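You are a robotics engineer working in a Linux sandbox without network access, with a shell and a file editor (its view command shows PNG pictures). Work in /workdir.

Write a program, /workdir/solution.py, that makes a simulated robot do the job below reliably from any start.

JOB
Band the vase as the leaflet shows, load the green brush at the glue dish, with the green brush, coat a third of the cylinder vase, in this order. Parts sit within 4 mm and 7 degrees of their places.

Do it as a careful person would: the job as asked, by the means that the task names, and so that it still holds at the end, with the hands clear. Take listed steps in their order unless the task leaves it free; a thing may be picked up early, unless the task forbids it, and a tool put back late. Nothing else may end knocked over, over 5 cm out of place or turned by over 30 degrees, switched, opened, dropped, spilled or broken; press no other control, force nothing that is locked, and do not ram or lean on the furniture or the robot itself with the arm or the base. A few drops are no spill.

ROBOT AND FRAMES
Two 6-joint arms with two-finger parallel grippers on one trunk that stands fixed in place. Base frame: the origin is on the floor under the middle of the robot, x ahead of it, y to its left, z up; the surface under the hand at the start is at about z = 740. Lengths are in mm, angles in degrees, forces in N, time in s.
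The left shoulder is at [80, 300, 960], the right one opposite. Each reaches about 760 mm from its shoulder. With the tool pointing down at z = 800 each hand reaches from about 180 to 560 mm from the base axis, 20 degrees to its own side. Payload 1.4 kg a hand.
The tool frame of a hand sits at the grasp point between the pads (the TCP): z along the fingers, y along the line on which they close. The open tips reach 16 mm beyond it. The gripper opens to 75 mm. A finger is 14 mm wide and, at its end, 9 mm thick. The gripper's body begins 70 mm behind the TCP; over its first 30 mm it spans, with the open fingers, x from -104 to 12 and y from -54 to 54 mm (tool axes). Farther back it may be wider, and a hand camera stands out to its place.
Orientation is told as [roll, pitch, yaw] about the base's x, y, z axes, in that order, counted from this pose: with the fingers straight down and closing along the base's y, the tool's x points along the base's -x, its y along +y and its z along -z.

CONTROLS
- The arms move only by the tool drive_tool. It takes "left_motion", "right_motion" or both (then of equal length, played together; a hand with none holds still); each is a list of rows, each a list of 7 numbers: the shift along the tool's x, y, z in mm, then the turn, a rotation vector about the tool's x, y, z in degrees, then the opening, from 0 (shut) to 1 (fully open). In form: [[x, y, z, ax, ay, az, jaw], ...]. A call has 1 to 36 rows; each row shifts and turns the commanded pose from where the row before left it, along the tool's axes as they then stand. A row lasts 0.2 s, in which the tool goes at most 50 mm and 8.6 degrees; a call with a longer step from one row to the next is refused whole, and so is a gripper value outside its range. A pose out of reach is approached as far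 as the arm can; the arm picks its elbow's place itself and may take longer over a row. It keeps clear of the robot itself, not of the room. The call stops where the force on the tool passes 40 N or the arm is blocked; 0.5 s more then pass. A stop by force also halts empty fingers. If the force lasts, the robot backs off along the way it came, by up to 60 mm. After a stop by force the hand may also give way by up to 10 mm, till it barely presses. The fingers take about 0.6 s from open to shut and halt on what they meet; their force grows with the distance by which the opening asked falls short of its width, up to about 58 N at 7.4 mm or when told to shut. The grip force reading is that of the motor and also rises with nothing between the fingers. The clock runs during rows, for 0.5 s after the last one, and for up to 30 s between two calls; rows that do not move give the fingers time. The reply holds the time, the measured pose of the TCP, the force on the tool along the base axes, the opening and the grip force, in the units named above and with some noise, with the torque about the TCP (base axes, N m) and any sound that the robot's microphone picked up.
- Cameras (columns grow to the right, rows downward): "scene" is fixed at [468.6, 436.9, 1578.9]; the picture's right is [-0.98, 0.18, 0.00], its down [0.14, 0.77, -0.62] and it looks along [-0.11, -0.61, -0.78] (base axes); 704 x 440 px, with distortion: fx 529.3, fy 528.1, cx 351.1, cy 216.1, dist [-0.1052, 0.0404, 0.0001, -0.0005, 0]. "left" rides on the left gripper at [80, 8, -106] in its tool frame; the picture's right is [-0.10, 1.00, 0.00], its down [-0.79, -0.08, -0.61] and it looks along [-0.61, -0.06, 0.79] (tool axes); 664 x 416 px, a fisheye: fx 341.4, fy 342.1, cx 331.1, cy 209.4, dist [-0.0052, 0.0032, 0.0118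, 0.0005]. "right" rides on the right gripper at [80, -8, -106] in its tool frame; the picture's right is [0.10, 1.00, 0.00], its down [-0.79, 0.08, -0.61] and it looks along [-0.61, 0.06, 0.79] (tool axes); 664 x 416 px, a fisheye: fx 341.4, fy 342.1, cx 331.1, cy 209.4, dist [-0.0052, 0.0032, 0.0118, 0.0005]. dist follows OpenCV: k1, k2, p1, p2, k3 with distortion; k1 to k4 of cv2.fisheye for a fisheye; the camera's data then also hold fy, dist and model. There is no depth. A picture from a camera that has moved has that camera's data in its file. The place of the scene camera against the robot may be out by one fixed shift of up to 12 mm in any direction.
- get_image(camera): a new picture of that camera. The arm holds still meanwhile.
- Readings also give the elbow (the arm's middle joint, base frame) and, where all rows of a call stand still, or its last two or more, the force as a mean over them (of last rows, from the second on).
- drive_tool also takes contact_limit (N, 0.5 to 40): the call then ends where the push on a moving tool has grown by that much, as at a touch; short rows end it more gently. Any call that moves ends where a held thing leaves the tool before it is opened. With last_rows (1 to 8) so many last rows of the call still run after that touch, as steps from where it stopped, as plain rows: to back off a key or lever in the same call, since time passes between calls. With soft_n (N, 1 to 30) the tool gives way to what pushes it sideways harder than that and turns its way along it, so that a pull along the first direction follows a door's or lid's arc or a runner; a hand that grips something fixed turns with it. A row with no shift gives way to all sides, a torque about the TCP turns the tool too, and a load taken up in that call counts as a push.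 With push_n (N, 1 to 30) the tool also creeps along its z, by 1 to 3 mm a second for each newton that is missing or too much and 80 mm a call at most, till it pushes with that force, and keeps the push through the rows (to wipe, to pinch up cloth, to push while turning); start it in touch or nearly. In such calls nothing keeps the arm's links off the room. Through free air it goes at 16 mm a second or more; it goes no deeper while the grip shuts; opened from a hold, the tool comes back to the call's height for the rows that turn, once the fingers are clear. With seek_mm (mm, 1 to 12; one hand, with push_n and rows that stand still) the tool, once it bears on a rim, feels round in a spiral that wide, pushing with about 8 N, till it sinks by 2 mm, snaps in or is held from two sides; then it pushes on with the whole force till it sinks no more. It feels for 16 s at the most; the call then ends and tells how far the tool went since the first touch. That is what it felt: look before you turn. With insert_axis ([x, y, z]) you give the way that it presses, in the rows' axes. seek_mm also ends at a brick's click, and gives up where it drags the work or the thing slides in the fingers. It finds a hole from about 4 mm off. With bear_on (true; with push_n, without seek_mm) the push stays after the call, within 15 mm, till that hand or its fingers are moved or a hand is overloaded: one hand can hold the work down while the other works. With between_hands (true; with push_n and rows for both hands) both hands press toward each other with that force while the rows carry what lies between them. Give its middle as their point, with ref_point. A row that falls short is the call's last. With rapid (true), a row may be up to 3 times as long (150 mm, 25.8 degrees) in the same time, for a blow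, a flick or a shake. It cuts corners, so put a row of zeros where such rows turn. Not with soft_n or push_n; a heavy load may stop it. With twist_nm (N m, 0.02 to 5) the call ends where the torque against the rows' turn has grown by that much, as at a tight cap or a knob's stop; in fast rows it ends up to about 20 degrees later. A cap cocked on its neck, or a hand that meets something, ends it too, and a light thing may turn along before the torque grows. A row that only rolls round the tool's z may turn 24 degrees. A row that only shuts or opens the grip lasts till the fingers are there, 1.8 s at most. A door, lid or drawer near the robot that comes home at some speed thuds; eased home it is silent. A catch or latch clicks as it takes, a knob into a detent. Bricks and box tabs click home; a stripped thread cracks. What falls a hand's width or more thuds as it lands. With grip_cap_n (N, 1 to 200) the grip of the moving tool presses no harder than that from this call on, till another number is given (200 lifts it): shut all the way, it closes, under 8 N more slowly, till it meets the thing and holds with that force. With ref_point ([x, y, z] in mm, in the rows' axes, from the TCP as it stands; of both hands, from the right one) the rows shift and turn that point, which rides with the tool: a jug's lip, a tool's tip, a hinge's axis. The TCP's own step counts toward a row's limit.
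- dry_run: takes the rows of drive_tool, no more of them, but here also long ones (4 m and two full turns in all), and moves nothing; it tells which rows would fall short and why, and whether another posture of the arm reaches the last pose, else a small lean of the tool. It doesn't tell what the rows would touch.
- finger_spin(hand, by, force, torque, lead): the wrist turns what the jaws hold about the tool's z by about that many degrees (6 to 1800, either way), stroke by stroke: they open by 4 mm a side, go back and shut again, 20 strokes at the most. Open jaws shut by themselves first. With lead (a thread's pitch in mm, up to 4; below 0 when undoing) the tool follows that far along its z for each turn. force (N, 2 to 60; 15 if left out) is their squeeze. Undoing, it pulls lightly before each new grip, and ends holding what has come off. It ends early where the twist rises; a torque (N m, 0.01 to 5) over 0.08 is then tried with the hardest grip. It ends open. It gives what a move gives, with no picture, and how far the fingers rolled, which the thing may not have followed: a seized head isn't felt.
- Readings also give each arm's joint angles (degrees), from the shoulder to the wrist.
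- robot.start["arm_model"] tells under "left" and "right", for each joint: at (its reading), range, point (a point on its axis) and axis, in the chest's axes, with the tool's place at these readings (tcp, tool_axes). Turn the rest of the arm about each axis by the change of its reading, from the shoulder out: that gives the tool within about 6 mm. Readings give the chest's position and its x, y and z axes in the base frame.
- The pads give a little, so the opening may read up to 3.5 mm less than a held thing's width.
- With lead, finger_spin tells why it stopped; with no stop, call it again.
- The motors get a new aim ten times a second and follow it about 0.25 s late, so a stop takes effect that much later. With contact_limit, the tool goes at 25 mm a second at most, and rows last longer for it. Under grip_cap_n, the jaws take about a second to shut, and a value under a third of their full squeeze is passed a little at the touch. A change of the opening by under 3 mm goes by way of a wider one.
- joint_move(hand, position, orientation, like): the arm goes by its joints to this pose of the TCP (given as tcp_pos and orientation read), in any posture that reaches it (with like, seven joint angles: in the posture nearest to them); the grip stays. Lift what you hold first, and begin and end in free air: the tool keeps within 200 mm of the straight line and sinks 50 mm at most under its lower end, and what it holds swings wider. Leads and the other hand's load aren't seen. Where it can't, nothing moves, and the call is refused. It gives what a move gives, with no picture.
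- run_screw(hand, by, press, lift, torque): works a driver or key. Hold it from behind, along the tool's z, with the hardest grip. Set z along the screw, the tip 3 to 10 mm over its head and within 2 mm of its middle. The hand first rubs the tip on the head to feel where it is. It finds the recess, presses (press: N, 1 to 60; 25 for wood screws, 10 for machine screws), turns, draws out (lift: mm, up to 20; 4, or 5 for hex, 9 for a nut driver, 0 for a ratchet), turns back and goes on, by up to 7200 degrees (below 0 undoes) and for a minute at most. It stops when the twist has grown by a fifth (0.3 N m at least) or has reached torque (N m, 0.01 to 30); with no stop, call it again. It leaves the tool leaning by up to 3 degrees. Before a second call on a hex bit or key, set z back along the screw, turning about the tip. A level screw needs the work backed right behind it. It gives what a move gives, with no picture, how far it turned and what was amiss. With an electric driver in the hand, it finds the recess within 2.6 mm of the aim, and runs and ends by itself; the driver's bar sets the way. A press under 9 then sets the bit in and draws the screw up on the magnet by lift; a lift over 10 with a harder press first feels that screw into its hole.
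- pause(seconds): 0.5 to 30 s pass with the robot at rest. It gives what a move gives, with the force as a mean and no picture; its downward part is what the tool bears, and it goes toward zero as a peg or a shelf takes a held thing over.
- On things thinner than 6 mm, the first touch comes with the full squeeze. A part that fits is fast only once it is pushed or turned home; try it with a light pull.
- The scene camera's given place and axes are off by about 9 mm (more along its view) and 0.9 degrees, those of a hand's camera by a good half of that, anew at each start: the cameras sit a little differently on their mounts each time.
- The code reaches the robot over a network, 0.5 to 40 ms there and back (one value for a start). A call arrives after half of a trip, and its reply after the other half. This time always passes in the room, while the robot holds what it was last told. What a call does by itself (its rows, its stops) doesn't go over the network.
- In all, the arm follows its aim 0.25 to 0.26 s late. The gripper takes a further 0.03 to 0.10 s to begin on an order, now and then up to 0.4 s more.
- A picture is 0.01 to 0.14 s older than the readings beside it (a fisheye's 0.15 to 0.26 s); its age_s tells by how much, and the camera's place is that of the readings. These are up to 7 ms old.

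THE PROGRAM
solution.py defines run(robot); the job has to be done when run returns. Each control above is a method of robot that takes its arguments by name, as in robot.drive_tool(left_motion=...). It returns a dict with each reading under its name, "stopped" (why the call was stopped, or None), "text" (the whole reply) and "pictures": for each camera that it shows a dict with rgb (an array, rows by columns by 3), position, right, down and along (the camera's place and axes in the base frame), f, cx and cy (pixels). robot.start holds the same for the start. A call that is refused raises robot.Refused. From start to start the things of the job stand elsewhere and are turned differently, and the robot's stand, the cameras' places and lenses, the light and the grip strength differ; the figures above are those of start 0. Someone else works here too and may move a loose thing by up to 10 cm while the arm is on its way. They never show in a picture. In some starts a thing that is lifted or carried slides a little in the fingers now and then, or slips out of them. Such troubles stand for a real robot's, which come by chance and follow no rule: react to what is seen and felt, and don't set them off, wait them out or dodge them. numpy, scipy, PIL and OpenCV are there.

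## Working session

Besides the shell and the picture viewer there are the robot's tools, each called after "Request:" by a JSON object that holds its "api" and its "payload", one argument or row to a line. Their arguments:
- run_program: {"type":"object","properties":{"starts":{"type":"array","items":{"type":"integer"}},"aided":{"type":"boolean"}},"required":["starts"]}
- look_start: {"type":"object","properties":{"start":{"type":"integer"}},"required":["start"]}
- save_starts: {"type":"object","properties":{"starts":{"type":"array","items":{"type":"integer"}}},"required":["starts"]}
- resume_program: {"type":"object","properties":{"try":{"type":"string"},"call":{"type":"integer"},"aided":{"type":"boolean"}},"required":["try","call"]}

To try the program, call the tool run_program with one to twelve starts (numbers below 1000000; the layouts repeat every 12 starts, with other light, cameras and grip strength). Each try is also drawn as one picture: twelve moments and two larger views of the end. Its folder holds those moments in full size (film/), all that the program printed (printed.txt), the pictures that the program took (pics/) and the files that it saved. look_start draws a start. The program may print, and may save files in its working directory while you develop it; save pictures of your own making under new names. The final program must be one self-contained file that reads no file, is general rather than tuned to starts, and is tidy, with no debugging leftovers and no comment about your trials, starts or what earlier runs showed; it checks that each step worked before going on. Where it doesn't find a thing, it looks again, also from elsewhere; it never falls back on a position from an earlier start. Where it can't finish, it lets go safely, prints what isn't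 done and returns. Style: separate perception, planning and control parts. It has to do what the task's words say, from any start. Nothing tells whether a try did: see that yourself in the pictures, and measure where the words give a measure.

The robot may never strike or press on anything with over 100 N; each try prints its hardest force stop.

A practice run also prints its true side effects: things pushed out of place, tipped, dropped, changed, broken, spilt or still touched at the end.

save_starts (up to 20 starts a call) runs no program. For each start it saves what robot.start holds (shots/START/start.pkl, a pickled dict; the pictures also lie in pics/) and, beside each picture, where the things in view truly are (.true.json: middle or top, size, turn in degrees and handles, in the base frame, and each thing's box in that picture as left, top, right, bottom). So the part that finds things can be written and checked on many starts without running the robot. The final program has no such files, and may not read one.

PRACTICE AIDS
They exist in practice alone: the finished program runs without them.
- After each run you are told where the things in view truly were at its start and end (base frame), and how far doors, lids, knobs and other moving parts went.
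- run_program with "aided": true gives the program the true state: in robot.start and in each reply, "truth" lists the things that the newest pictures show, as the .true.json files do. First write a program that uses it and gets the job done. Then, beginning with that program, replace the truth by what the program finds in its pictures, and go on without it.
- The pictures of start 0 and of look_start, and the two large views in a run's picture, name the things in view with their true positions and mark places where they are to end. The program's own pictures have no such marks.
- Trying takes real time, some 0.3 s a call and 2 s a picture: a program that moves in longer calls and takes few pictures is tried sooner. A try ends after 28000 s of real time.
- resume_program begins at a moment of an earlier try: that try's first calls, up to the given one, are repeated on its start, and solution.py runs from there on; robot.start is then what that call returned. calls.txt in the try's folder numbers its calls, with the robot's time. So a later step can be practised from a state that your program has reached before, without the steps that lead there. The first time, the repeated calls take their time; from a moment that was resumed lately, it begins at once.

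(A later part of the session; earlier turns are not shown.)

```bash
cd /workdir && cat src/30_view.py src/35_shapes.py src/40_calibration.py
```

```text
# ======================================================================================
# Perception: pictures and outlines
# ======================================================================================

OPPONENT = np.array([[0.33, 0.45, 0.22], [-0.9, 0.0, 0.9], [-0.5, 1.0, -0.5]], np.float32)
ANY, BRIGHTER, BLUER, GREENER = np.zeros(3), X, Y, Z


class View:
    """One picture, with its camera's lens and pose and the gradients that outlines are matched to."""

    def __init__(self, picture):
        left, _, right = np.linalg.svd(np.column_stack([picture["right"], picture["down"], picture["along"]]))
        self.given = pose(left @ right, picture["position"])
        self.pose = self.given
        self.focal = np.array([picture["f"], picture.get("fy", picture["f"])])
        self.centre = np.array([picture["cx"], picture["cy"]])
        self.lens = np.r_[picture.get("dist", []), np.zeros(5)]
        self.fisheye = picture.get("model") == "fisheye"
        rgb = np.asarray(picture["rgb"], np.float32)
        self.height, self.width = rgb.shape[:2]
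        brightness = rgb.min(axis=2)
        low, high = np.percentile(brightness, [75, 95])
        white = np.maximum(np.median(rgb[(brightness >= low) & (brightness <= high)], axis=0), 20)
        self.rgb = cv2.GaussianBlur(rgb / white, (0, 0), 0.5)
        self.colour = self.rgb @ OPPONENT.T
        self.colour[..., 1:] = cv2.GaussianBlur(self.colour[..., 1:], (0, 0), 0.9)
        gain = 1 / (8 * np.sqrt(np.maximum(cv2.blur(self.colour[..., 0], (7, 7)), 0.15)))[..., None]
        self.dx = cv2.Sobel(self.colour, cv2.CV_32F, 1, 0) * gain
        self.dy = cv2.Sobel(self.colour, cv2.CV_32F, 0, 1) * gain
        self.free = np.zeros((self.height, self.width), np.uint8)
        self.free[2:-2, 2:-2] = 1

    @property
    def eye(self):
        return self.pose[:3, 3]

    def project(self, points):
        """Pixels of points in the base frame; points out of the lens's field go far outside."""
        p = local(self.pose, points)
        across = np.hypot(p[..., 0], p[..., 1]) + 1e-9
        angle = np.arctan2(across, p[..., 2])
        k = self.lens
        if self.fisheye:
            a = np.minimum(angle, 1.35) ** 2
            plane = p[..., :2] * (angle * (1 + a * (k[0] + a * (k[1] + a * (k[2] + a * k[3])))) / across)[..., None]
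        else:
            plane = p[..., :2] * (np.tan(np.minimum(angle, 1.1)) / across)[..., None]
            x, y = plane[..., 0], plane[..., 1]
            r = x * x + y * y
            skew = np.stack([2 * k[2] * x * y + k[3] * (r + 2 * x * x), k[2] * (r + 2 * y * y) + 2 * k[3] * x * y], -1)
            r = np.minimum(r, 1.0)
            plane = plane * (1 + r * (k[0] + r * (k[1] + r * k[4])))[..., None] + skew
        return plane * self.focal + self.centre

    def rays(self, pixels):
        """Unit directions, in the base frame, in which these pixels look."""
        plane = (np.asarray(pixels, float) - self.centre) / self.focal
        bent = np.linalg.norm(plane, axis=-1) + 1e-9
        true, k = bent, self.lens
        for _ in range(8):
            a = true * true
            true = bent / (1 + a * (k[0] + a * (k[1] + (a * (k[2] + a * k[3]) if self.fisheye else a * k[4]))))
        angle = true if self.fisheye else np.arctan(true)
        ray = np.concatenate([plane * (np.sin(angle) / bent)[..., None], np.cos(angle)[..., None]], -1)
        return ray @ self.pose[:3, :3].T

    def on_level(self, pixels, z):
        rays = self.rays(pixels)
        return self.eye + rays * ((z - self.eye[2]) / np.minimum(rays[..., 2], -1e-3))[..., None]

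    def sample(self, image, pixels, smooth=True):
        """Values of an image of this view at pixels of any shape; zero outside of it."""
        flat = np.asarray(pixels, np.float32).reshape(-1, 2)
        count = len(flat)
        grid = np.zeros((count // 1024 + 1, 1024, 2), np.float32)
        grid.reshape(-1, 2)[:count] = flat
        values = cv2.remap(image, grid, None, cv2.INTER_LINEAR if smooth else cv2.INTER_NEAREST)
        return values.reshape(grid.size // 2, -1)[:count].reshape(np.shape(pixels)[:-1] + image.shape[2:])

    def sees(self, points):
        return self.sample(self.free, self.project(points), smooth=False) > 0

    def hide(self, points, margin=2):
        """Mark what a convex body covers as not to be looked at."""
        pixels = np.clip(self.project(points), -2000, 2000)
        hull = cv2.convexHull(np.round(pixels).astype(np.int32))
        cv2.fillConvexPoly(self.free, hull, 0)
        cv2.polylines(self.free, [hull], True, 0, 2 * margin + 1)

    def edge_strength(self, pixels, normals, change):
        """How much of an edge lies across the normals: of the given change of colour, or of any if that is zero."""
        dx, dy = self.sample(self.dx, pixels), self.sample(self.dy, pixels)
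        nx, ny = normals[..., :1].astype(np.float32), normals[..., 1:].astype(np.float32)
        across, along = dx * nx + dy * ny, dy * nx - dx * ny
        any_change = np.sqrt(dot(across, across)) - 0.7 * np.sqrt(dot(along, along))
        this_change = dot(across, change) - 0.7 * np.abs(dot(along, change))
        strength = np.where(change.any(axis=-1), this_change, any_change)
        return np.maximum(strength, 0) * self.sample(self.free, pixels, smooth=False)


@dataclass
class Outline:
    """Points on a thing's visible edges, in its own frame.

    `change` is how the colour changes toward the side that `outward` points to, and `contrast` is
    the edge strength from which an edge counts as half sure."""
    points: np.ndarray
    tangents: np.ndarray
    outward: np.ndarray
    change: np.ndarray
    contrast: np.ndarray

    @staticmethod
    def of(points, tangents, outward, change=ANY, contrast=0.015, keep=True):
        count = len(points)
        parts = [np.broadcast_to(v, (count, 3)) for v in (points, tangents, outward, change)]
        parts.append(np.broadcast_to(contrast, count))
        return Outline(*(part[np.broadcast_to(keep, count)] for part in parts))

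    @staticmethod
    def line(a, b, count, outward, **style):
        share = (np.arange(count)[:, None] + 0.5) / count
        a, b = np.asarray(a, float), np.asarray(b, float)
        return Outline.of(a + (b - a) * share, unit(b - a), outward, **style)

    @staticmethod
    def join(outlines):
        return Outline(*(np.concatenate(parts) for parts in zip(*(vars(o).values() for o in outlines))))

    def only(self, keep):
        return Outline(*(part[keep] for part in vars(self).values()))

    def in_view(self, view, frame):
        """The points' places, their pixels, and the picture's outward normals there."""
        points = carry(frame, self.points)
        pixels = view.project(points)
        along = unit(view.project(points + 0.5 * self.tangents @ frame[:3, :3].T) - pixels)
        normals = np.stack([along[:, 1], -along[:, 0]], axis=1)
        beyond = view.project(points + 0.5 * self.outward @ frame[:3, :3].T) - pixels
        return points, pixels, normals * np.where((beyond * normals).sum(1) < 0, -1, 1)[:, None]


@dataclass
class Match:
    """A pose fitted to pictures: `support` is the share of the seen outline that met an edge."""
    pose: np.ndarray
    support: float = 0.0
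    seen: int = 0
    information: np.ndarray = field(default_factory=lambda: np.zeros((6, 6)))


def edges_near(view, outline, frame, covariance, peaks=5):
    """For each outline point: its pixel shift per step of the frame, and the edges along its normal."""
    points, pixels, normals = outline.in_view(view, frame)
    slope = np.stack([((view.project(points + 0.2 * axis) - pixels) * normals).sum(1) for axis in (X, Y, Z)], 1) / 0.2
    jacobian = np.c_[slope, np.cross(points - frame[:3, 3], slope) * RAD]
    visible = view.sample(view.free, pixels, smooth=False) > 0
    jacobian, pixels, normals, outline = jacobian[visible], pixels[visible], normals[visible], outline.only(visible)
    if not visible.any():
        return jacobian, np.zeros((0, peaks)), np.zeros((0, peaks))
    reach = np.clip(2.5 * np.sqrt(np.einsum("ni,ij,nj->n", jacobian, covariance, jacobian)) + 2, 3, 60)
    offsets = np.arange(-math.ceil(reach.max()), math.ceil(reach.max()) + 0.5)
    probes = pixels[:, None] + offsets[:, None] * normals[:, None]
    tangents = normals[:, None, ::-1] * [1, -1]
    profile = sum(view.edge_strength(probes + side * tangents, normals[:, None], outline.change[:, None])
                  for side in (-1, 0, 1)) / 3
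    before, here, after = profile[:, :-2], profile[:, 1:-1], profile[:, 2:]
    places = offsets[1:-1] + 0.5 * (before - after) / np.minimum(before - 2 * here + after, -1e-9)
    crest = (here >= before) & (here > after) & (np.abs(offsets[1:-1]) <= reach[:, None])
    sureness = crest * here ** 2 / (here ** 2 + outline.contrast[:, None] ** 2)
    best = np.argsort(-sureness, axis=1)[:, :peaks]
    sureness = np.take_along_axis(sureness, best, 1)
    return jacobian, np.where(sureness > 0, np.take_along_axis(places, best, 1), 0), sureness


def best_step(jacobian, places, sureness, mean, covariance, tries):
    """The step, near `mean`, that lays most outline points on edges. Also gives each point's weight."""
    precision = np.linalg.inv(covariance)
    draws = np.random.default_rng(0).standard_normal((tries, 6)) @ np.linalg.cholesky(covariance).T
    steps = np.vstack([np.zeros(6), mean, mean + draws])
    spread = float(np.sqrt(np.einsum("ni,ij,nj->n", jacobian, covariance, jacobian).mean()))
    widths = np.geomspace(max(spread / 3, 1.0) if tries else 1.0, 0.6, 7)
    for width, kept in zip(widths, (60, 30, 15, 8, 4, 2, 1)):
        for _ in range(2):
            gaps = places - (steps @ jacobian.T)[..., None]
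            votes = sureness * np.exp(-0.5 * np.minimum((gaps / width) ** 2, 40))
            pick = votes.argmax(2)[..., None]
            weights = np.take_along_axis(votes, pick, 2)[..., 0]
            cost = 0.5 * np.einsum("ki,ij,kj->k", steps - mean, precision, steps - mean)
            order = np.argsort(cost - weights.sum(1))[:kept]
            weights, aims = weights[order], places[np.arange(len(places)), pick[order, :, 0]]
            normal = np.einsum("kn,ni,nj->kij", weights / width ** 2, jacobian, jacobian, optimize=True) + precision
            right = (weights * aims / width ** 2) @ jacobian + precision @ mean
            steps = np.linalg.solve(normal, right[..., None])[..., 0]
    return steps[0], weights[0]


def align(views, shape, guess, spread, tries=300):
    """Fit a shape's pose to the edges in some views.

    shape(eye) gives the Outline as seen from a point in the shape's frame. spread is the guess's
    uncertainty: six standard deviations or their covariance."""
    covariance = np.diag(np.square(spread)) if np.ndim(spread) == 1 else spread
    covariance = covariance + 1e-6 * np.eye(6)
    match = Match(guess)
    for scale, draws in ((1.0, tries), (0.1, tries // 3), (0.0, 0)):
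        frame = match.pose
        found = [edges_near(v, shape(local(frame, v.eye)), frame, covariance * scale) for v in views]
        jacobian, places, sureness = (np.concatenate(part) for part in zip(*found))
        if len(jacobian) < 8:
            return Match(guess)
        step, weights = best_step(jacobian, places, sureness, difference(guess, frame), covariance, draws)
        match = Match(nudged(frame, step), float(weights.mean()), len(weights), (jacobian.T * weights) @ jacobian)
    return match


# ======================================================================================
# Perception: what the things look like
# ======================================================================================

TABLE_Z = 740.0
BOARD_Z, BOARD_HALF, BOARD_RIM = 748.0, np.array([200.0, 110.0]), 2.2


def finger_shape(hand, opening):
    """The fingers' outline as the hand's camera sees it, in the tool frame."""
    outer = np.array([(7.5, 2.1, 13.4), (7.5, 6.8, -12.7), (7.5, 22.5, -50.5)])
    inner = np.array([(0.1, 0, 15.4), (-4.1, 0, 15.2), (-16.4, 0, 1.6), (-43.1, 0, -39.0)])
    tip = np.array([(7.5, 0.3, 13.7), (7.5, 1.7, 13.7)])
    style = dict(change=BRIGHTER, contrast=0.04)
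    lines = []
    for side in (-1, 1):
        for corners, counts, outward in ((outer, (12, 24), side * Y), (inner, (4, 12, 10), -side * Y), (tip, (3,), Z)):
            corners = (corners + opening / 2 * Y) * [1, side, 1]
            lines += [Outline.line(a, b, count, outward, **style) for a, b, count in zip(corners, corners[1:], counts)]
    side = SIDE[hand]
    lines.append(Outline.line((7.5, side * (opening / 2 - 15), -63.9), (7.5, side * (opening / 2 - 30), -63.9), 8, Z, **style))
    lines.append(Outline.line((0.6, -side, -70.55), (0.6, -13 * side, -70.55), 8, Z, **style))
    outline = Outline.join(lines)
    return lambda eye: outline


def rectangle_sides(half):
    corners = np.c_[np.multiply(half, [[1, 1], [-1, 1], [-1, -1], [1, -1]]), np.zeros(4)]
    return [(a, b, np.cross(unit(b - a), Z)) for a, b in zip(corners, np.roll(corners, -1, axis=0))]


def board_shape(eye):
    """The board's far edges against the table and the near edges of its felt; the frame is on its top."""
    lines = []
    for a, b, outward in rectangle_sides(BOARD_HALF):
        count = int(length(b - a) / 6)
        if (eye - a) @ outward > -0.1 * eye[2]:
            inset = BOARD_RIM * outward
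            lines.append(Outline.line(a - inset, b - inset, count, outward, change=-BLUER, contrast=0.015))
        else:
            lines.append(Outline.line(a, b, count, outward, change=unit(BRIGHTER - BLUER), contrast=0.04))
    return Outline.join(lines)


# ======================================================================================
# Perception: where the hands and cameras truly are
# ======================================================================================

BACKLASH = np.array([0.135, 0.04, 0.0, 0.07, 0.095, 0.2])
JOINT_FLEX = np.array([0.0, 0.0, -0.05, 0.5, 0.9, 0.0])
ARM_SPREAD = np.array([1.0, 1.0, 1.0, 2.0, 2.0, 2.8,        # the joints' zeros
                       0.0, 0.1, 0.15, 0.3, 0.3, 0.0,       # their flex, per N m
                       1.0, 1.0, 1.0, 0.35, 0.35, 0.35,     # the camera on its mount
                       5.0, 4.0, 3.0, 0.4, 0.6, 0.1]) + 1e-3  # the arm on the trunk
SCENE_SPREAD = np.array([9.0, 9.0, 10.0, 0.6, 0.6, 0.6])
POSTURE_SPREAD = np.array([0.6, 0.6, 0.6, 0.12, 0.12, 0.12])
PIXEL_SPREAD = 1.0


@dataclass
class Posture:
    """An arm as its motors read, and on which side of its backlash (-1 to 1) each joint rests."""
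    hand: str
    joints: np.ndarray
    side: np.ndarray = field(default_factory=lambda: np.zeros(6))
    opening: float = FULL_OPENING


class Calibration:
    """A Kalman filter over the arms' hidden errors, the scene camera's, and the board's place."""
    PART = {"left": slice(0, 24), "right": slice(24, 48), "scene": slice(48, 54), "board": slice(54, 57)}

    def __init__(self):
        self.state = np.zeros(57)
        self.covariance = np.diag(np.r_[ARM_SPREAD, ARM_SPREAD, SCENE_SPREAD, 10, 10, 2.5] ** 2)
        self.mount = {hand: nominal_mount(hand) for hand in HANDS}
        self.mount_support = dict.fromkeys(HANDS, 0.0)

    @property
    def board(self):
        x, y, yaw = self.state[self.PART["board"]]
        return flat_pose(x, y, BOARD_Z, yaw)

    def frames(self, hand, joints, side=0.0):
        """The true frames of an arm's links and tool, for one posture or an array of them."""
        zeros, flex, mount, trunk = self.state[self.PART[hand]].reshape(4, 6)
        torques = gravity_torques(link_frames(hand, joints))
        frames = link_frames(hand, joints + zeros + (JOINT_FLEX + flex) * torques - BACKLASH * side)
        foot = pose(position=(60, 300 * SIDE[hand], 960))
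        frames[..., 6, :, :] = frames[..., 6, :, :] @ nudged(self.mount[hand], mount) @ inverse(self.mount[hand])
        return nudged(foot, trunk) @ inverse(foot) @ frames

    def tool(self, posture):
        return self.frames(posture.hand, posture.joints, posture.side)[6]

    def joints_for(self, hand, tool, side=np.zeros(6), slack=0.0):
        """The motor angles that truly put the tool at a pose, or None."""
        read = tool
        for _ in range(3):
            joints = solve_joints(hand, read, slack + 8)
            if joints is None:
                return None
            read = tool_pose(hand, joints) @ inverse(self.tool(Posture(hand, joints, side))) @ tool
        return solve_joints(hand, read, slack)

    def camera(self, view, posture):
        """A camera's expected pose, and its step per unit of each number of the state."""
        slopes = np.zeros((6, len(self.state)))
        if posture is None:
            slopes[:, self.PART["scene"]] = np.eye(6)
            return nudged(view.given, self.state[self.PART["scene"]]), slopes
        camera = self.tool(posture) @ self.mount[posture.hand]
        frames = link_frames(posture.hand, posture.joints)
        joints = joint_jacobian(frames, camera[:3, 3])
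        slopes[:, self.PART[posture.hand]] = np.c_[joints, joints * gravity_torques(frames), np.kron(np.eye(2), frames[-1][:3, :3]),
                                                   transport(frames[0][:3, 3], camera[:3, 3])]
        return camera, slopes

    def find_mount(self, view, posture):
        """Learn where the camera sits on the hand from how it sees the fingers."""
        view.pose = nominal_mount(posture.hand)
        about = transport(view.eye, np.zeros(3))
        covariance = about @ np.diag(np.square([4.5, 3.5, 5.0, 0.3, 0.05, 0.3])) @ about.T
        match = align([view], finger_shape(posture.hand, posture.opening), pose(), covariance, 900)
        if match.support > self.mount_support[posture.hand]:
            self.mount[posture.hand] = inverse(match.pose) @ view.pose
            self.mount_support[posture.hand] = match.support

    def learn(self, view, posture, least_support=0.5):
        """Match the board in a view, update the state from it and set the view's true pose."""
        view.pose, slopes = self.camera(view, posture)
        board = self.board
        about = transport(view.eye, board[:3, 3])
        seeming = -about @ slopes
        seeming[[0, 1, 5], np.arange(54, 57)] = 1
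        own = np.diag(POSTURE_SPREAD ** 2) * (posture is not None)
        expected = seeming @ self.covariance @ seeming.T + about @ own @ about.T
        loose = np.trace(expected[:3, :3]) > 40
        match = align([view], board_shape, board, expected * 1.5, 1500 if loose else 100)
        if match.support < least_support or match.seen < (70 if loose else 30):
            return False
        step = difference(match.pose, board)
        gain = np.linalg.solve(np.eye(6) + match.information @ expected / PIXEL_SPREAD ** 2, match.information / PIXEL_SPREAD ** 2)
        pull = np.linalg.solve(expected * 1.5 + 1e-6 * np.eye(6), step)
        pull = pull + gain @ (step - expected @ pull)
        if pull @ expected @ pull > 40:
            return False
        self.state = self.state + self.covariance @ seeming.T @ pull
        self.covariance = self.covariance - self.covariance @ seeming.T @ gain @ seeming @ self.covariance
        view.pose = nudged(self.camera(view, posture)[0], -own @ about.T @ pull)
        return True

    def doubt(self, view, posture, point):
        """Standard deviation, in mm, of where a view puts a point relative to the board."""
        camera, slopes = self.camera(view, posture)
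        slopes = transport(camera[:3, 3], point)[:3] @ slopes
        slopes[:, 54:] -= transport(self.board[:3, 3], point)[:3, [0, 1, 5]]
        return math.sqrt(np.trace(slopes @ self.covariance @ slopes.T))
```

```bash
cd /workdir && cat src/50_room.py src/60_control.py exp/rig.py exp/paint.py exp/e11.py
```

```text
# ======================================================================================
# Planning: what is in the way, and ways around it
# ======================================================================================

@dataclass
class Solid:
    """A box, or a cylinder about z with the radius half[0], centred on its frame."""
    frame: np.ndarray
    half: np.ndarray
    round: bool = False

    def distance(self, points):
        p = np.abs(local(self.frame, points))
        if self.round:
            p = np.stack([np.hypot(p[..., 0], p[..., 1]), np.zeros(p.shape[:-1]), p[..., 2]], -1)
        beyond = p - self.half
        outside = np.maximum(beyond, 0)
        return np.sqrt(dot(outside, outside)) + np.minimum(beyond.max(-1), 0)

    def at(self, frame):
        return Solid(frame @ self.frame, self.half, self.round)


def block(low, high):
    return Solid(pose(position=np.add(low, high) / 2), np.subtract(high, low) / 2)


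def drum(radius, bottom, top):
    return Solid(pose(position=(bottom + top) / 2 * Z), np.array([radius, radius, (top - bottom) / 2]), True)


TABLE = block((-2000, -2000, 0), (2000, 2000, TABLE_Z))
TRUNK = [block((-300, -410, 858), (163, 410, 897)), block((-300, -200, 0), (110, 200, 860)), block((-150, -60, 890), (40, 60, 1700))]


class Space:
    """The room as one arm, with what it holds, finds it."""

    def __init__(self, calibration, hand, on_tool, solids, other_arm):
        self.calibration, self.hand, self.on_tool = calibration, hand, on_tool
        self.solids, self.other_arm = solids, other_arm

    def joints_for(self, tool, slack=0.0):
        return self.calibration.joints_for(self.hand, tool, slack=slack)

    def tool_at(self, joints):
        return self.calibration.frames(self.hand, joints)[..., 6, :, :]

    def clearance(self, joints):
        """The least gap to anything, for one posture or an array of them."""
        balls = body_balls(self.calibration.frames(self.hand, joints), self.on_tool)
        centres, radii = balls[..., :3], balls[..., 3]
        gaps = np.min([solid.distance(centres) for solid in self.solids], axis=0)
        squares = dot(centres, centres)[..., None] - 2 * centres @ self.other_arm[:, :3].T + dot(*[self.other_arm[:, :3]] * 2)
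        gaps = np.minimum(gaps, (np.sqrt(np.abs(squares)) - self.other_arm[:, 3]).min(-1) - 10)
        free = len(ARM_BALLS[1]) + len(ARM_BALLS[2])
        foot = drum(55, 890, 1010).at(flat_pose(60, 300 * SIDE[self.hand], 0))
        gaps[..., free:] = np.min([gaps[..., free:]] + [solid.distance(centres[..., free:, :]) for solid in [foot, *TRUNK]], axis=0)
        return (gaps - radii).min(-1)

    def line(self, start, tool, slack=1.5):
        """Postures that take the tool straight from a posture to a pose, or None."""
        origin = self.tool_at(start)
        step = difference(tool, origin)
        count = math.ceil(max(length(step[:3]) / 12, length(step[3:]) / 4, 1))
        path = [start] + [self.joints_for(blend(origin, tool, k / count), slack) for k in range(1, count + 1)]
        return None if any(joints is None for joints in path) else np.array(path)

    def is_clear(self, corners, margin):
        """Whether a way keeps its margin, which may shrink toward ends that are themselves near something."""
        path = spaced(np.array(corners), 1.5)
        gaps = self.clearance(path)
        travel = np.r_[0, np.cumsum(joint_travel(np.diff(path, axis=0)))]
        needed = np.minimum(gaps[0] - 1.5 + 0.7 * travel, gaps[-1] - 1.5 + 0.7 * (travel[-1] - travel))
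        return bool(np.all(gaps >= np.minimum(needed, margin)))

    def route(self, start, goal, margin=22.0):
        """A short clear way between two postures, or None."""
        if self.is_clear([start, goal], margin):
            return spaced(np.array([start, goal]), 2.0)
        rng = np.random.default_rng(0)
        for scatter in (8, 16, 30):
            shares = np.sort(rng.uniform(0, 1, (150, 2, 1)), axis=1)
            bends = rng.normal(0, scatter, (150, 1, 6)) + rng.normal(0, scatter / 2, (150, 2, 6)) + scatter * UPWARD
            stops = np.clip(start + (goal - start) * shares + bends, JOINT_LOW, JOINT_HIGH)
            ways = [np.array([start, *pair, goal]) for pair in stops[self.clearance(stops).min(1) > margin]]
            for way in sorted(ways, key=lambda w: joint_travel(np.diff(w, axis=0)).sum())[:40]:
                if self.is_clear(way, margin):
                    return spaced(way, 2.0)
        return None


UPWARD = np.array([0, -0.7, -0.2, 0.3, 0, 0])


def joint_travel(change):
    """How far a change of posture moves the hand, counted in degrees of the shoulder."""
    return np.linalg.norm(change * np.array([1, 1, 1, 0.6, 0.5, 0.3]), axis=-1)


def spaced(corners, spacing):
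    """Postures at even steps along a way that is given by its corners."""
    legs = [np.linspace(a, b, math.ceil(joint_travel(b - a) / spacing + 1e-6) + 1)[1:] for a, b in zip(corners, corners[1:])]
    return np.vstack([corners[:1], *legs])


# ======================================================================================
# Control
# ======================================================================================

ROW_TIME, ROW_SHIFT, ROW_TURN, ROWS_PER_CALL = 0.2, 49.0, 8.4, 36
FRICTION = np.array([0.38, 0.0, 0.8, 0.55, 0.62, 0.68])
FRICTION_PER_NM = np.array([0.0, 0.165, 0.0, 0.0, 0.0, 0.0])
RESTING_LEAD = 0.3
JOINT_GIVE = np.array([0.72, 0.72, 0.72, 5.7, 5.7, 5.7])


class Arm:
    """Drives one arm. Its joints stick, so the command has to lead each of them by its friction."""

    def __init__(self, robot, hand, listeners):
        self.robot, self.hand, self.listeners = robot, hand, listeners
        self.joints = self.opening = self.force = None
        self.read(robot.start)
        self.command = self.joints
        self.jaw = FULL_OPENING
        self.side = np.zeros(6)
        self.bias = np.zeros(6)
        self.extra_friction = np.zeros(6)
        self.load, self.load_centre = 0.0, np.zeros(3)
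        listeners.append(self.read)

    @property
    def posture(self):
        return Posture(self.hand, self.joints, self.side, self.opening)

    @property
    def angles(self):
        """The joints' angles as they would read without backlash."""
        return self.joints - BACKLASH * self.side

    def read(self, reply):
        joints = solve_joints(self.hand, read_pose(reply, self.hand), slack=30)
        self.joints = self.joints if joints is None else joints
        self.opening = reply[self.hand + "_opening"]
        self.force = np.array(reply[self.hand + "_wrist_force"])

    def friction(self, joints):
        return FRICTION + self.extra_friction + FRICTION_PER_NM * np.abs(gravity_torques(link_frames(self.hand, joints)))

    def offset(self, joints):
        """How far the command has to stand from a posture to hold it, with the load in the hand."""
        frames = link_frames(self.hand, joints)
        levers = joint_jacobian(frames, carry(frames[6], self.load_centre))[2] / RAD / 1000
        return self.bias + JOINT_GIVE * self.load * levers

    def rows(self, commands):
        """Rows of drive_tool that pass through these postures, and the posture at the end of each."""
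        rows, ends, last = [], [], self.command
        for command in commands:
            whole = difference(tool_pose(self.hand, command), tool_pose(self.hand, last))
            count = math.ceil(1.02 * max(length(whole[:3]) / ROW_SHIFT, length(whole[3:]) / ROW_TURN, 0.1))
            for end in np.linspace(last, command, count + 1)[1:]:
                step = inverse(tool_pose(self.hand, last)) @ tool_pose(self.hand, end)
                rows.append([*step[:3, 3].tolist(), *turn_vector(step[:3, :3]).tolist(), self.jaw / FULL_OPENING])
                ends.append(end)
                last = end
        return rows, ends

    def play(self, commands, **options):
        """Send postures to the robot as they are. Gives False where it stopped on the way."""
        rows, ends = self.rows(commands)
        for first in range(0, len(rows), ROWS_PER_CALL):
            batch = slice(first, first + ROWS_PER_CALL)
            reply = self.robot.drive_tool(**{self.hand + "_motion": rows[batch]}, **options)
            for listener in self.listeners:
                listener(reply)
            if reply["stopped"]:
                self.command = self.joints
                return False
            self.command = ends[batch][-1]
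        return True

    def timed(self, path, speed):
        """A posture for each row along a path, with a gentle start and end, and how each joint is turning there."""
        tools = tool_pose(self.hand, path)
        steps = np.array([difference(b, a) for a, b in zip(tools, tools[1:])])
        seconds = np.maximum(np.linalg.norm(steps[:, :3], axis=1) / speed, np.linalg.norm(steps[:, 3:], axis=1) / min(38, speed / 3))
        clock = np.r_[0, np.cumsum(seconds + 1e-6)]
        count = math.ceil(clock[-1] / ROW_TIME) + (2 if speed > 60 else 0)
        pace = np.minimum(np.minimum(np.arange(count), np.arange(count)[::-1]) + 1, 3 if speed > 60 else 1)
        times = np.r_[0, np.cumsum(pace)] / pace.sum() * clock[-1]
        postures = np.column_stack([np.interp(times, clock, angles) for angles in path.T])
        return postures[1:], np.tanh(np.diff(postures, axis=0) * (count / 0.2) * (pace.mean() / pace)[:, None])

    def follow(self, path, speed=210.0, learn=True, **options):
        """Move along a path of postures and come to rest at its end. Gives False where the robot stopped."""
        postures, turning = self.timed(path, speed)
        friction = self.friction(postures)
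        commands = postures + [self.offset(joints) for joints in postures] + (friction + BACKLASH) * turning
        side = np.clip(self.side + turning.sum(0) * 0.5, -1, 1)
        side = np.where(np.abs(turning[-1]) > 0.5, np.sign(turning[-1]), side)
        take_up = path[0] + self.offset(path[0]) + 0.7 * friction[0] * turning[0]
        goal = postures[-1] + BACKLASH * side
        rest = goal + self.offset(goal) + RESTING_LEAD * friction[-1] * side
        done = self.play([take_up, *commands, commands[-1], rest], **options)
        self.side = side
        if done and learn:
            slid = (np.abs(turning[-1]) > 0.95) & (np.abs(self.joints - path[0]) > 0.5)
            short = np.clip(goal - self.joints, -1.5, 1.5) * slid
            self.bias = self.bias + 0.5 * short
            self.extra_friction = self.extra_friction + 0.08 * short * side
        return done

    def pulse(self, change):
        """Turn joints by tenths of a degree: a brief tug past their friction, over before they can run away."""
        friction, sign = self.friction(self.joints), np.sign(change)
        change = change + BACKLASH * (sign - self.side) * (sign != 0)
        held = self.joints + self.offset(self.joints)
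        tug = np.where(sign != 0, held + sign * friction * 1.05 + 3.5 * change, self.command)
        rest = np.where(sign != 0, held + change + RESTING_LEAD * friction * sign, self.command)
        self.side = np.where(sign != 0, sign, self.side)
        return self.play([tug, rest, rest])

    def grip(self, opening, force=200.0):
        self.jaw = min(max(opening, 0.0), FULL_OPENING)
        return self.play([self.command] * 2, grip_cap_n=force)


import pickle, os, time
np.set_printoptions(precision=2, suppress=True, linewidth=200)
class Logged:
    def __init__(s, robot, count=0): s.robot = robot; s.start = robot.start; s.Refused = robot.Refused; s.count = count; s.log = []; s.truth = {}; s.take(robot.start)
    def take(s, r):
        for t in r.get('truth', []): s.truth[t['name']] = t
    def __getattr__(s, name):
        def call(**kw):
            r = getattr(s.robot, name)(**kw); s.count += 1; s.take(r)
            s.log.append((s.count, name, kw, {k: v for k, v in r.items() if k != 'pictures'}))
            if r.get('stopped'): print('   STOP', s.count, r['stopped'])
            return r
        return call
class Rig:
    def __init__(s, robot):
        s.robot = Logged(robot); ls = []; s.arms = {h: Arm(s.robot, h, ls) for h in HANDS}; s.cal = Calibration(); s.shots = []; s.keep = {}
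        B = s.robot.truth['vase project board']; s.cal.state[54:] = B['centre'][:2] + [B['yaw']]; s.cal.covariance[54:, 54:] = np.eye(3) * .1
        for h in HANDS: s.cal.find_mount(View(robot.start['pictures'][h]), s.arms[h].posture)
        s.held = {h: np.zeros((0, 4)) for h in HANDS}
    def save(s, name=None):
        pickle.dump((s.shots, s.robot.log, s.cal.__dict__), open('shots.pkl', 'wb'))
        st = dict(cal=s.cal.__dict__, held=s.held, truth=s.robot.truth, count=s.robot.count, keep=getattr(s, 'keep', {}), arms={h: {k: v for k, v in vars(a).items() if k not in ('robot', 'listeners')} for h, a in s.arms.items()})
        pickle.dump(st, open(f'state_{s.robot.count}.pkl', 'wb')); print('saved', name, s.robot.count)
    @staticmethod
    def load(robot, path):
        st = pickle.load(open(path, 'rb')); s = Rig.__new__(Rig); s.robot = Logged(robot, st['count']); s.robot.truth.update(st['truth']); ls = []; s.arms = {}
        for h in HANDS: a = s.arms[h] = Arm.__new__(Arm); a.load, a.load_centre = 0., np.zeros(3); vars(a).update(st['arms'][h], robot=s.robot, listeners=ls); ls.append(a.read)
        s.cal = Calibration(); vars(s.cal).update(st['cal']); s.held = st['held']; s.shots = []; s.keep = st['keep'] or {}; return s
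    def thing(s, n):
        t = next(t for k, t in s.robot.truth.items() if n in k.split()[-1] or k.startswith(n) and n != 'vase'); return flat_pose(*t['centre'], t['yaw']), np.array(t['size'])
    def solids(s, skip=()):
        out = [TABLE, block((-200, -110, -8), (200, 110, 0)).at(s.cal.board)]
        for n in ('pedestal', 'vase', 'wide', 'lipped', 'brush', 'dish'):
            if n in skip: continue
            F, size = s.thing(n); out += [drum(52, -32, -20).at(F), drum(32, -32, 32).at(F)] if n == 'pedestal' else [Solid(F, size / 2, n not in ('brush', 'dish'))]
        F, size = s.thing('leaflet'); out.append(Solid(F @ pose(turn(54 * X)) @ pose(position=-100 * Z), np.array([210, 165, 100.])))
        return out
    def space(s, h, skip=()):
        o = s.arms[OTHER[h]]; other = body_balls(s.cal.frames(o.hand, o.joints), np.vstack([hand_balls(o.hand, o.opening), s.held[o.hand]]))
        return Space(s.cal, h, np.vstack([hand_balls(h, s.arms[h].opening), s.held[h]]), s.solids(skip), other)
    def tool(s, h): return s.cal.tool(s.arms[h].posture)
    def go(s, h, T, skip=()):
        sp = s.space(h, skip); q = sp.joints_for(T); assert q is not None, 'unreachable'
        p = sp.route(s.arms[h].angles, q); assert p is not None, f'no route {sp.clearance(q)}'
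        s.arms[h].follow(p); print('go', h, difference(s.tool(h), T), 'joint err', s.arms[h].angles - q)
    def slide(s, h, T, speed=50, **kw):
        p = s.space(h).line(s.arms[h].angles, T, 3); assert p is not None, 'no line'
        ok = s.arms[h].follow(p, speed, **kw); print('slide', h, difference(s.tool(h), T), 'joint err', s.arms[h].angles - p[-1], 'F', s.arms[h].force); return ok
    def look(s, c, label=''):
        r = s.robot.get_image(camera=c); v = View(r['pictures'][c]); P = None if c == 'scene' else s.arms[c].posture
        if P:
            v.pose = s.cal.camera(v, P)[0]
            for hull in gripper_hulls(c, P.opening): v.hide(carry(s.tool(c), hull))
        ok = s.cal.learn(v, P)
        s.shots.append(dict(n=s.robot.count, cam=c, label=label, pose=v.pose, ok=ok, postures={h: vars(a.posture) for h, a in s.arms.items()}, tools={h: s.tool(h) for h in HANDS}, mount=dict(s.cal.mount), truth=r.get('truth'))); print('look', s.robot.count, c, label, ok)
        return v
    def survey(s, h):
        B = s.cal.board[:3, 3]; n = 0
        for off, yaw, tilt in (((-50, 40, 250), -10, 22), ((-60, 90, 200), -60, 5)):
            for k in range(12):
                T = pose(tool_rotation(heading(B - [60, 300 * SIDE[h], 0]) + yaw * SIDE[h], tilt + k), B + np.multiply(np.add(off, [-10 * k, 15 * k, 0]), [1, SIDE[h], 1])); sp = s.space(h); q = sp.joints_for(T)
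                if q is not None and sp.clearance(q) > 20: break
            s.go(h, T); s.look(h, 'survey')
    def park(s, h): s.go(h, pose(tool_rotation(0), (330, 330 * SIDE[h], 960)))
def tellb(g, label=''):
    t = g.robot.truth['green brush']; v = g.robot.truth['cylinder vase']; F = g.tool('left') @ g.keep['B']
    print('   ', label, 'brush', t['centre'], t['yaw'], t['tilt'], 'model', F[:3, 3], round(heading(F[:3, 0]), 1), round(math.degrees(math.asin(-F[2, 0])), 1), 'vase', v['centre'], v['yaw'], v['tilt'], 'open', g.arms['left'].opening)
def at(g, p, yaw, slope, roll=0):
    B = g.keep['B']; a = B[:3, 0]; y = unit(Y - a * a[1])
    return pose(turn(yaw * Z) @ turn(slope * Y) @ turn(roll * X), p) @ inverse(pose(np.c_[a, y, np.cross(a, y)], carry(B, 106 * X)))
def dip_pose(g):
    D, _ = g.thing('dish'); sp = g.space('left'); best = None; head = heading(D[:3, 3] - [60, 300, 0])
    for yaw in head + np.arange(-40, 41, 5):
        for slope in range(15, 41, 5):
            for along in range(-40, 41, 8):
                tip = D[:3, 3] * [1, 1, 0] + along * direction(yaw) + 750 * Z; p = local(D, tip)
                if abs(p[0]) > 12 or abs(p[1]) > 42: continue
                back = local(D, tip - np.arange(0, 150, 2.)[:, None] * direction(yaw)); k = np.argmax((np.abs(back[:, 0]) > 26) | (np.abs(back[:, 1]) > 56)); gap = 750 + 2 * k * math.tan(slope * RAD) - 766 - 12
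                q = sp.joints_for(at(g, tip, yaw, slope))
                if q is None or gap < 0: continue
                score = min(gap, 8) + min(q[2] - 22, 12) + slope / 10
                if best is None or score > best[0]: best = score, tip, yaw, slope, q
    print('dip', best); return best[1:4]
def stroke(g, points, speed=30):
    h = 'left'; sp = g.space(h); path = [g.arms[h].angles]
    for T in points:
        p = sp.line(path[-1], T, 3); assert p is not None, 'no line'; path += list(p[1:])
    ok = g.arms[h].follow(np.array(path), speed, learn=False); print('stroke', difference(g.tool(h), points[-1]), g.arms[h].force)
def pen_grip(gamma, roll, x=-62):
    return pose(turn(-(180 - gamma) * Y) @ turn(roll * X), (-3, 0, 0)) @ pose(position=-x * X)
def brush_balls(B): return np.c_[carry(B, np.linspace(-100, 100, 14)[:, None] * X), np.full(14, 8.)]
def handover(g, Hr):
    rng = np.random.default_rng(0); best = None; solids = g.solids(['brush'])
    for k in range(4000):
        F = pose(turn(rng.uniform(-180, 180) * Z) @ turn(rng.uniform(-30, 40) * Y) @ turn(rng.uniform(-180, 180) * X), rng.uniform([260, -80, 880], [460, 200, 1050]))
        qr = g.cal.joints_for('right', F @ inverse(Hr))
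        if qr is None: continue
        for roll in (90, -90):
            Hl = pen_grip(85, roll); T = F @ inverse(Hl); qs = [g.cal.joints_for('left', T @ pose(position=-d * Z)) for d in (0, 70)]
            if any(q is None for q in qs): continue
            margin = min(np.minimum(q - JOINT_LOW, JOINT_HIGH - q).min() for q in qs + [qr])
            if best and min(margin, 20) < best[0]: continue
            rb = body_balls(g.cal.frames('right', qr), hand_balls('right', 12)); lb = body_balls(g.cal.frames('left', qs[0]), hand_balls('left', 40))
            gap = min(Space(g.cal, 'left', hand_balls('left', 40), solids, rb).clearance(np.array(qs)).min(), Space(g.cal, 'right', np.vstack([hand_balls('right', 12), brush_balls(Hr)[7:]]), solids, lb).clearance(qr))
            score = min(margin, gap, 20)
            if best is None or score > best[0]: best = score, F, Hl, qr, qs
    print('handover', best[0], best[1][:3, 3], best[1][:3, 0], best[3], best[4]); return best[1:3]
def run(robot):
    g = Rig.load(robot, '/workdir/runs/016_start9/state_105.pkl'); h = 'left'
    try:
        g.park('left'); r = 'right'
        F, _ = g.thing('brush'); yaw = heading(F[:3, 0]); g.arms[r].grip(35)
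        G = pose(tool_rotation(yaw + 180, 20), carry(F, (10, 0, 3)))
        sp = g.space(r, ['brush']); print('gap', sp.clearance(sp.joints_for(G)))
        g.go(r, shifted(G, 45 * Z), ['brush']); g.look(r, 'above brush'); g.slide(r, G, 40); g.arms[r].grip(0, 200); print('opening', g.arms[r].opening)
        g.look(r, 'gripped'); F, _ = g.thing('brush'); Hr = g.keep['Hr'] = inverse(g.tool(r)) @ F
        g.slide(r, shifted(g.tool(r), 40 * Z), 50); g.held[r] = brush_balls(Hr)
        F, B = handover(g, Hr); g.go(r, F @ inverse(Hr), ['brush']); g.look(r, 'presented'); g.arms[h].grip(40); g.held[r] = g.held[r][7:]
        G = g.tool(r) @ Hr @ inverse(B); g.go(h, G @ pose(position=-70 * Z), ['brush']); g.look(h, 'before brush'); g.slide(h, G, 40); g.look(h, 'at brush'); g.arms[h].grip(0, 200); print('opening', g.arms[h].opening)
        g.look(h, 'both'); B = g.keep['B'] = inverse(g.tool(h)) @ g.tool(r) @ Hr; print(B); g.arms[r].grip(45); g.held[r] = np.zeros((0, 4)); g.slide(r, g.tool(r) @ pose(position=-50 * Z), 80); g.look(h, 'taken'); g.look(r, 'given'); tellb(g)
        g.held[h] = brush_balls(B); g.arms[r].grip(75); g.park(r); g.save('taken')
        tip, yaw, slope = dip_pose(g)
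        g.go(h, at(g, tip + 40 * Z, yaw, slope), ['brush']); g.look(h, 'above dish'); tellb(g)
        for dz in (8, 5, 2, -1):
            g.slide(h, at(g, tip + dz * Z, yaw, slope), 25); g.look(h, 'dip %d' % dz); tellb(g)
        g.slide(h, at(g, tip + 50 * Z, yaw, slope), 50); g.save('loaded')
        V, _ = g.thing('vase'); c = V[:3, 3] * [1, 1, 0]; r = 'right'
        G = pose(tool_rotation(heading(c - [60, -300, 0]) + 10, 55), c + 941 * Z)
        g.go(r, G @ pose(position=-60 * Z), ['vase', 'lipped']); g.slide(r, G, 30); g.arms[r].grip(0, 30); print('opening', g.arms[r].opening); g.look(r, 'holding')
        yaw = heading(c - [60, 300, 0]); g.go(h, at(g, c - 60 * direction(yaw) + 880 * Z, yaw, 32), ['brush']); g.look(h, 'ready'); tellb(g); g.save('ready')
        def on(a, z, r): return at(g, c - r * direction(yaw + a) + z * Z, yaw + 0.3 * a, 32)
        for z, a0, a1, r_ in ((870, -110, 0, 18), (870, 110, 0, 18), (900, 110, -110, 15)):
            stroke(g, [on(a, z, 50) for a in np.linspace(0, a0, 6)], 100)
            stroke(g, [on(a0, z, r_)] + [on(a, z, r_) for a in np.linspace(a0, a1, 12)[1:]], 40); g.look(r, 'stroked'); tellb(g)
            stroke(g, [on(a1, z, 45)], 50)
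        stroke(g, [on(-60, 870, 60), on(-20, 870, 70)], 80); g.look(h, 'end'); g.look(r, 'end'); g.look('scene')
    finally:
        g.save('end')
```

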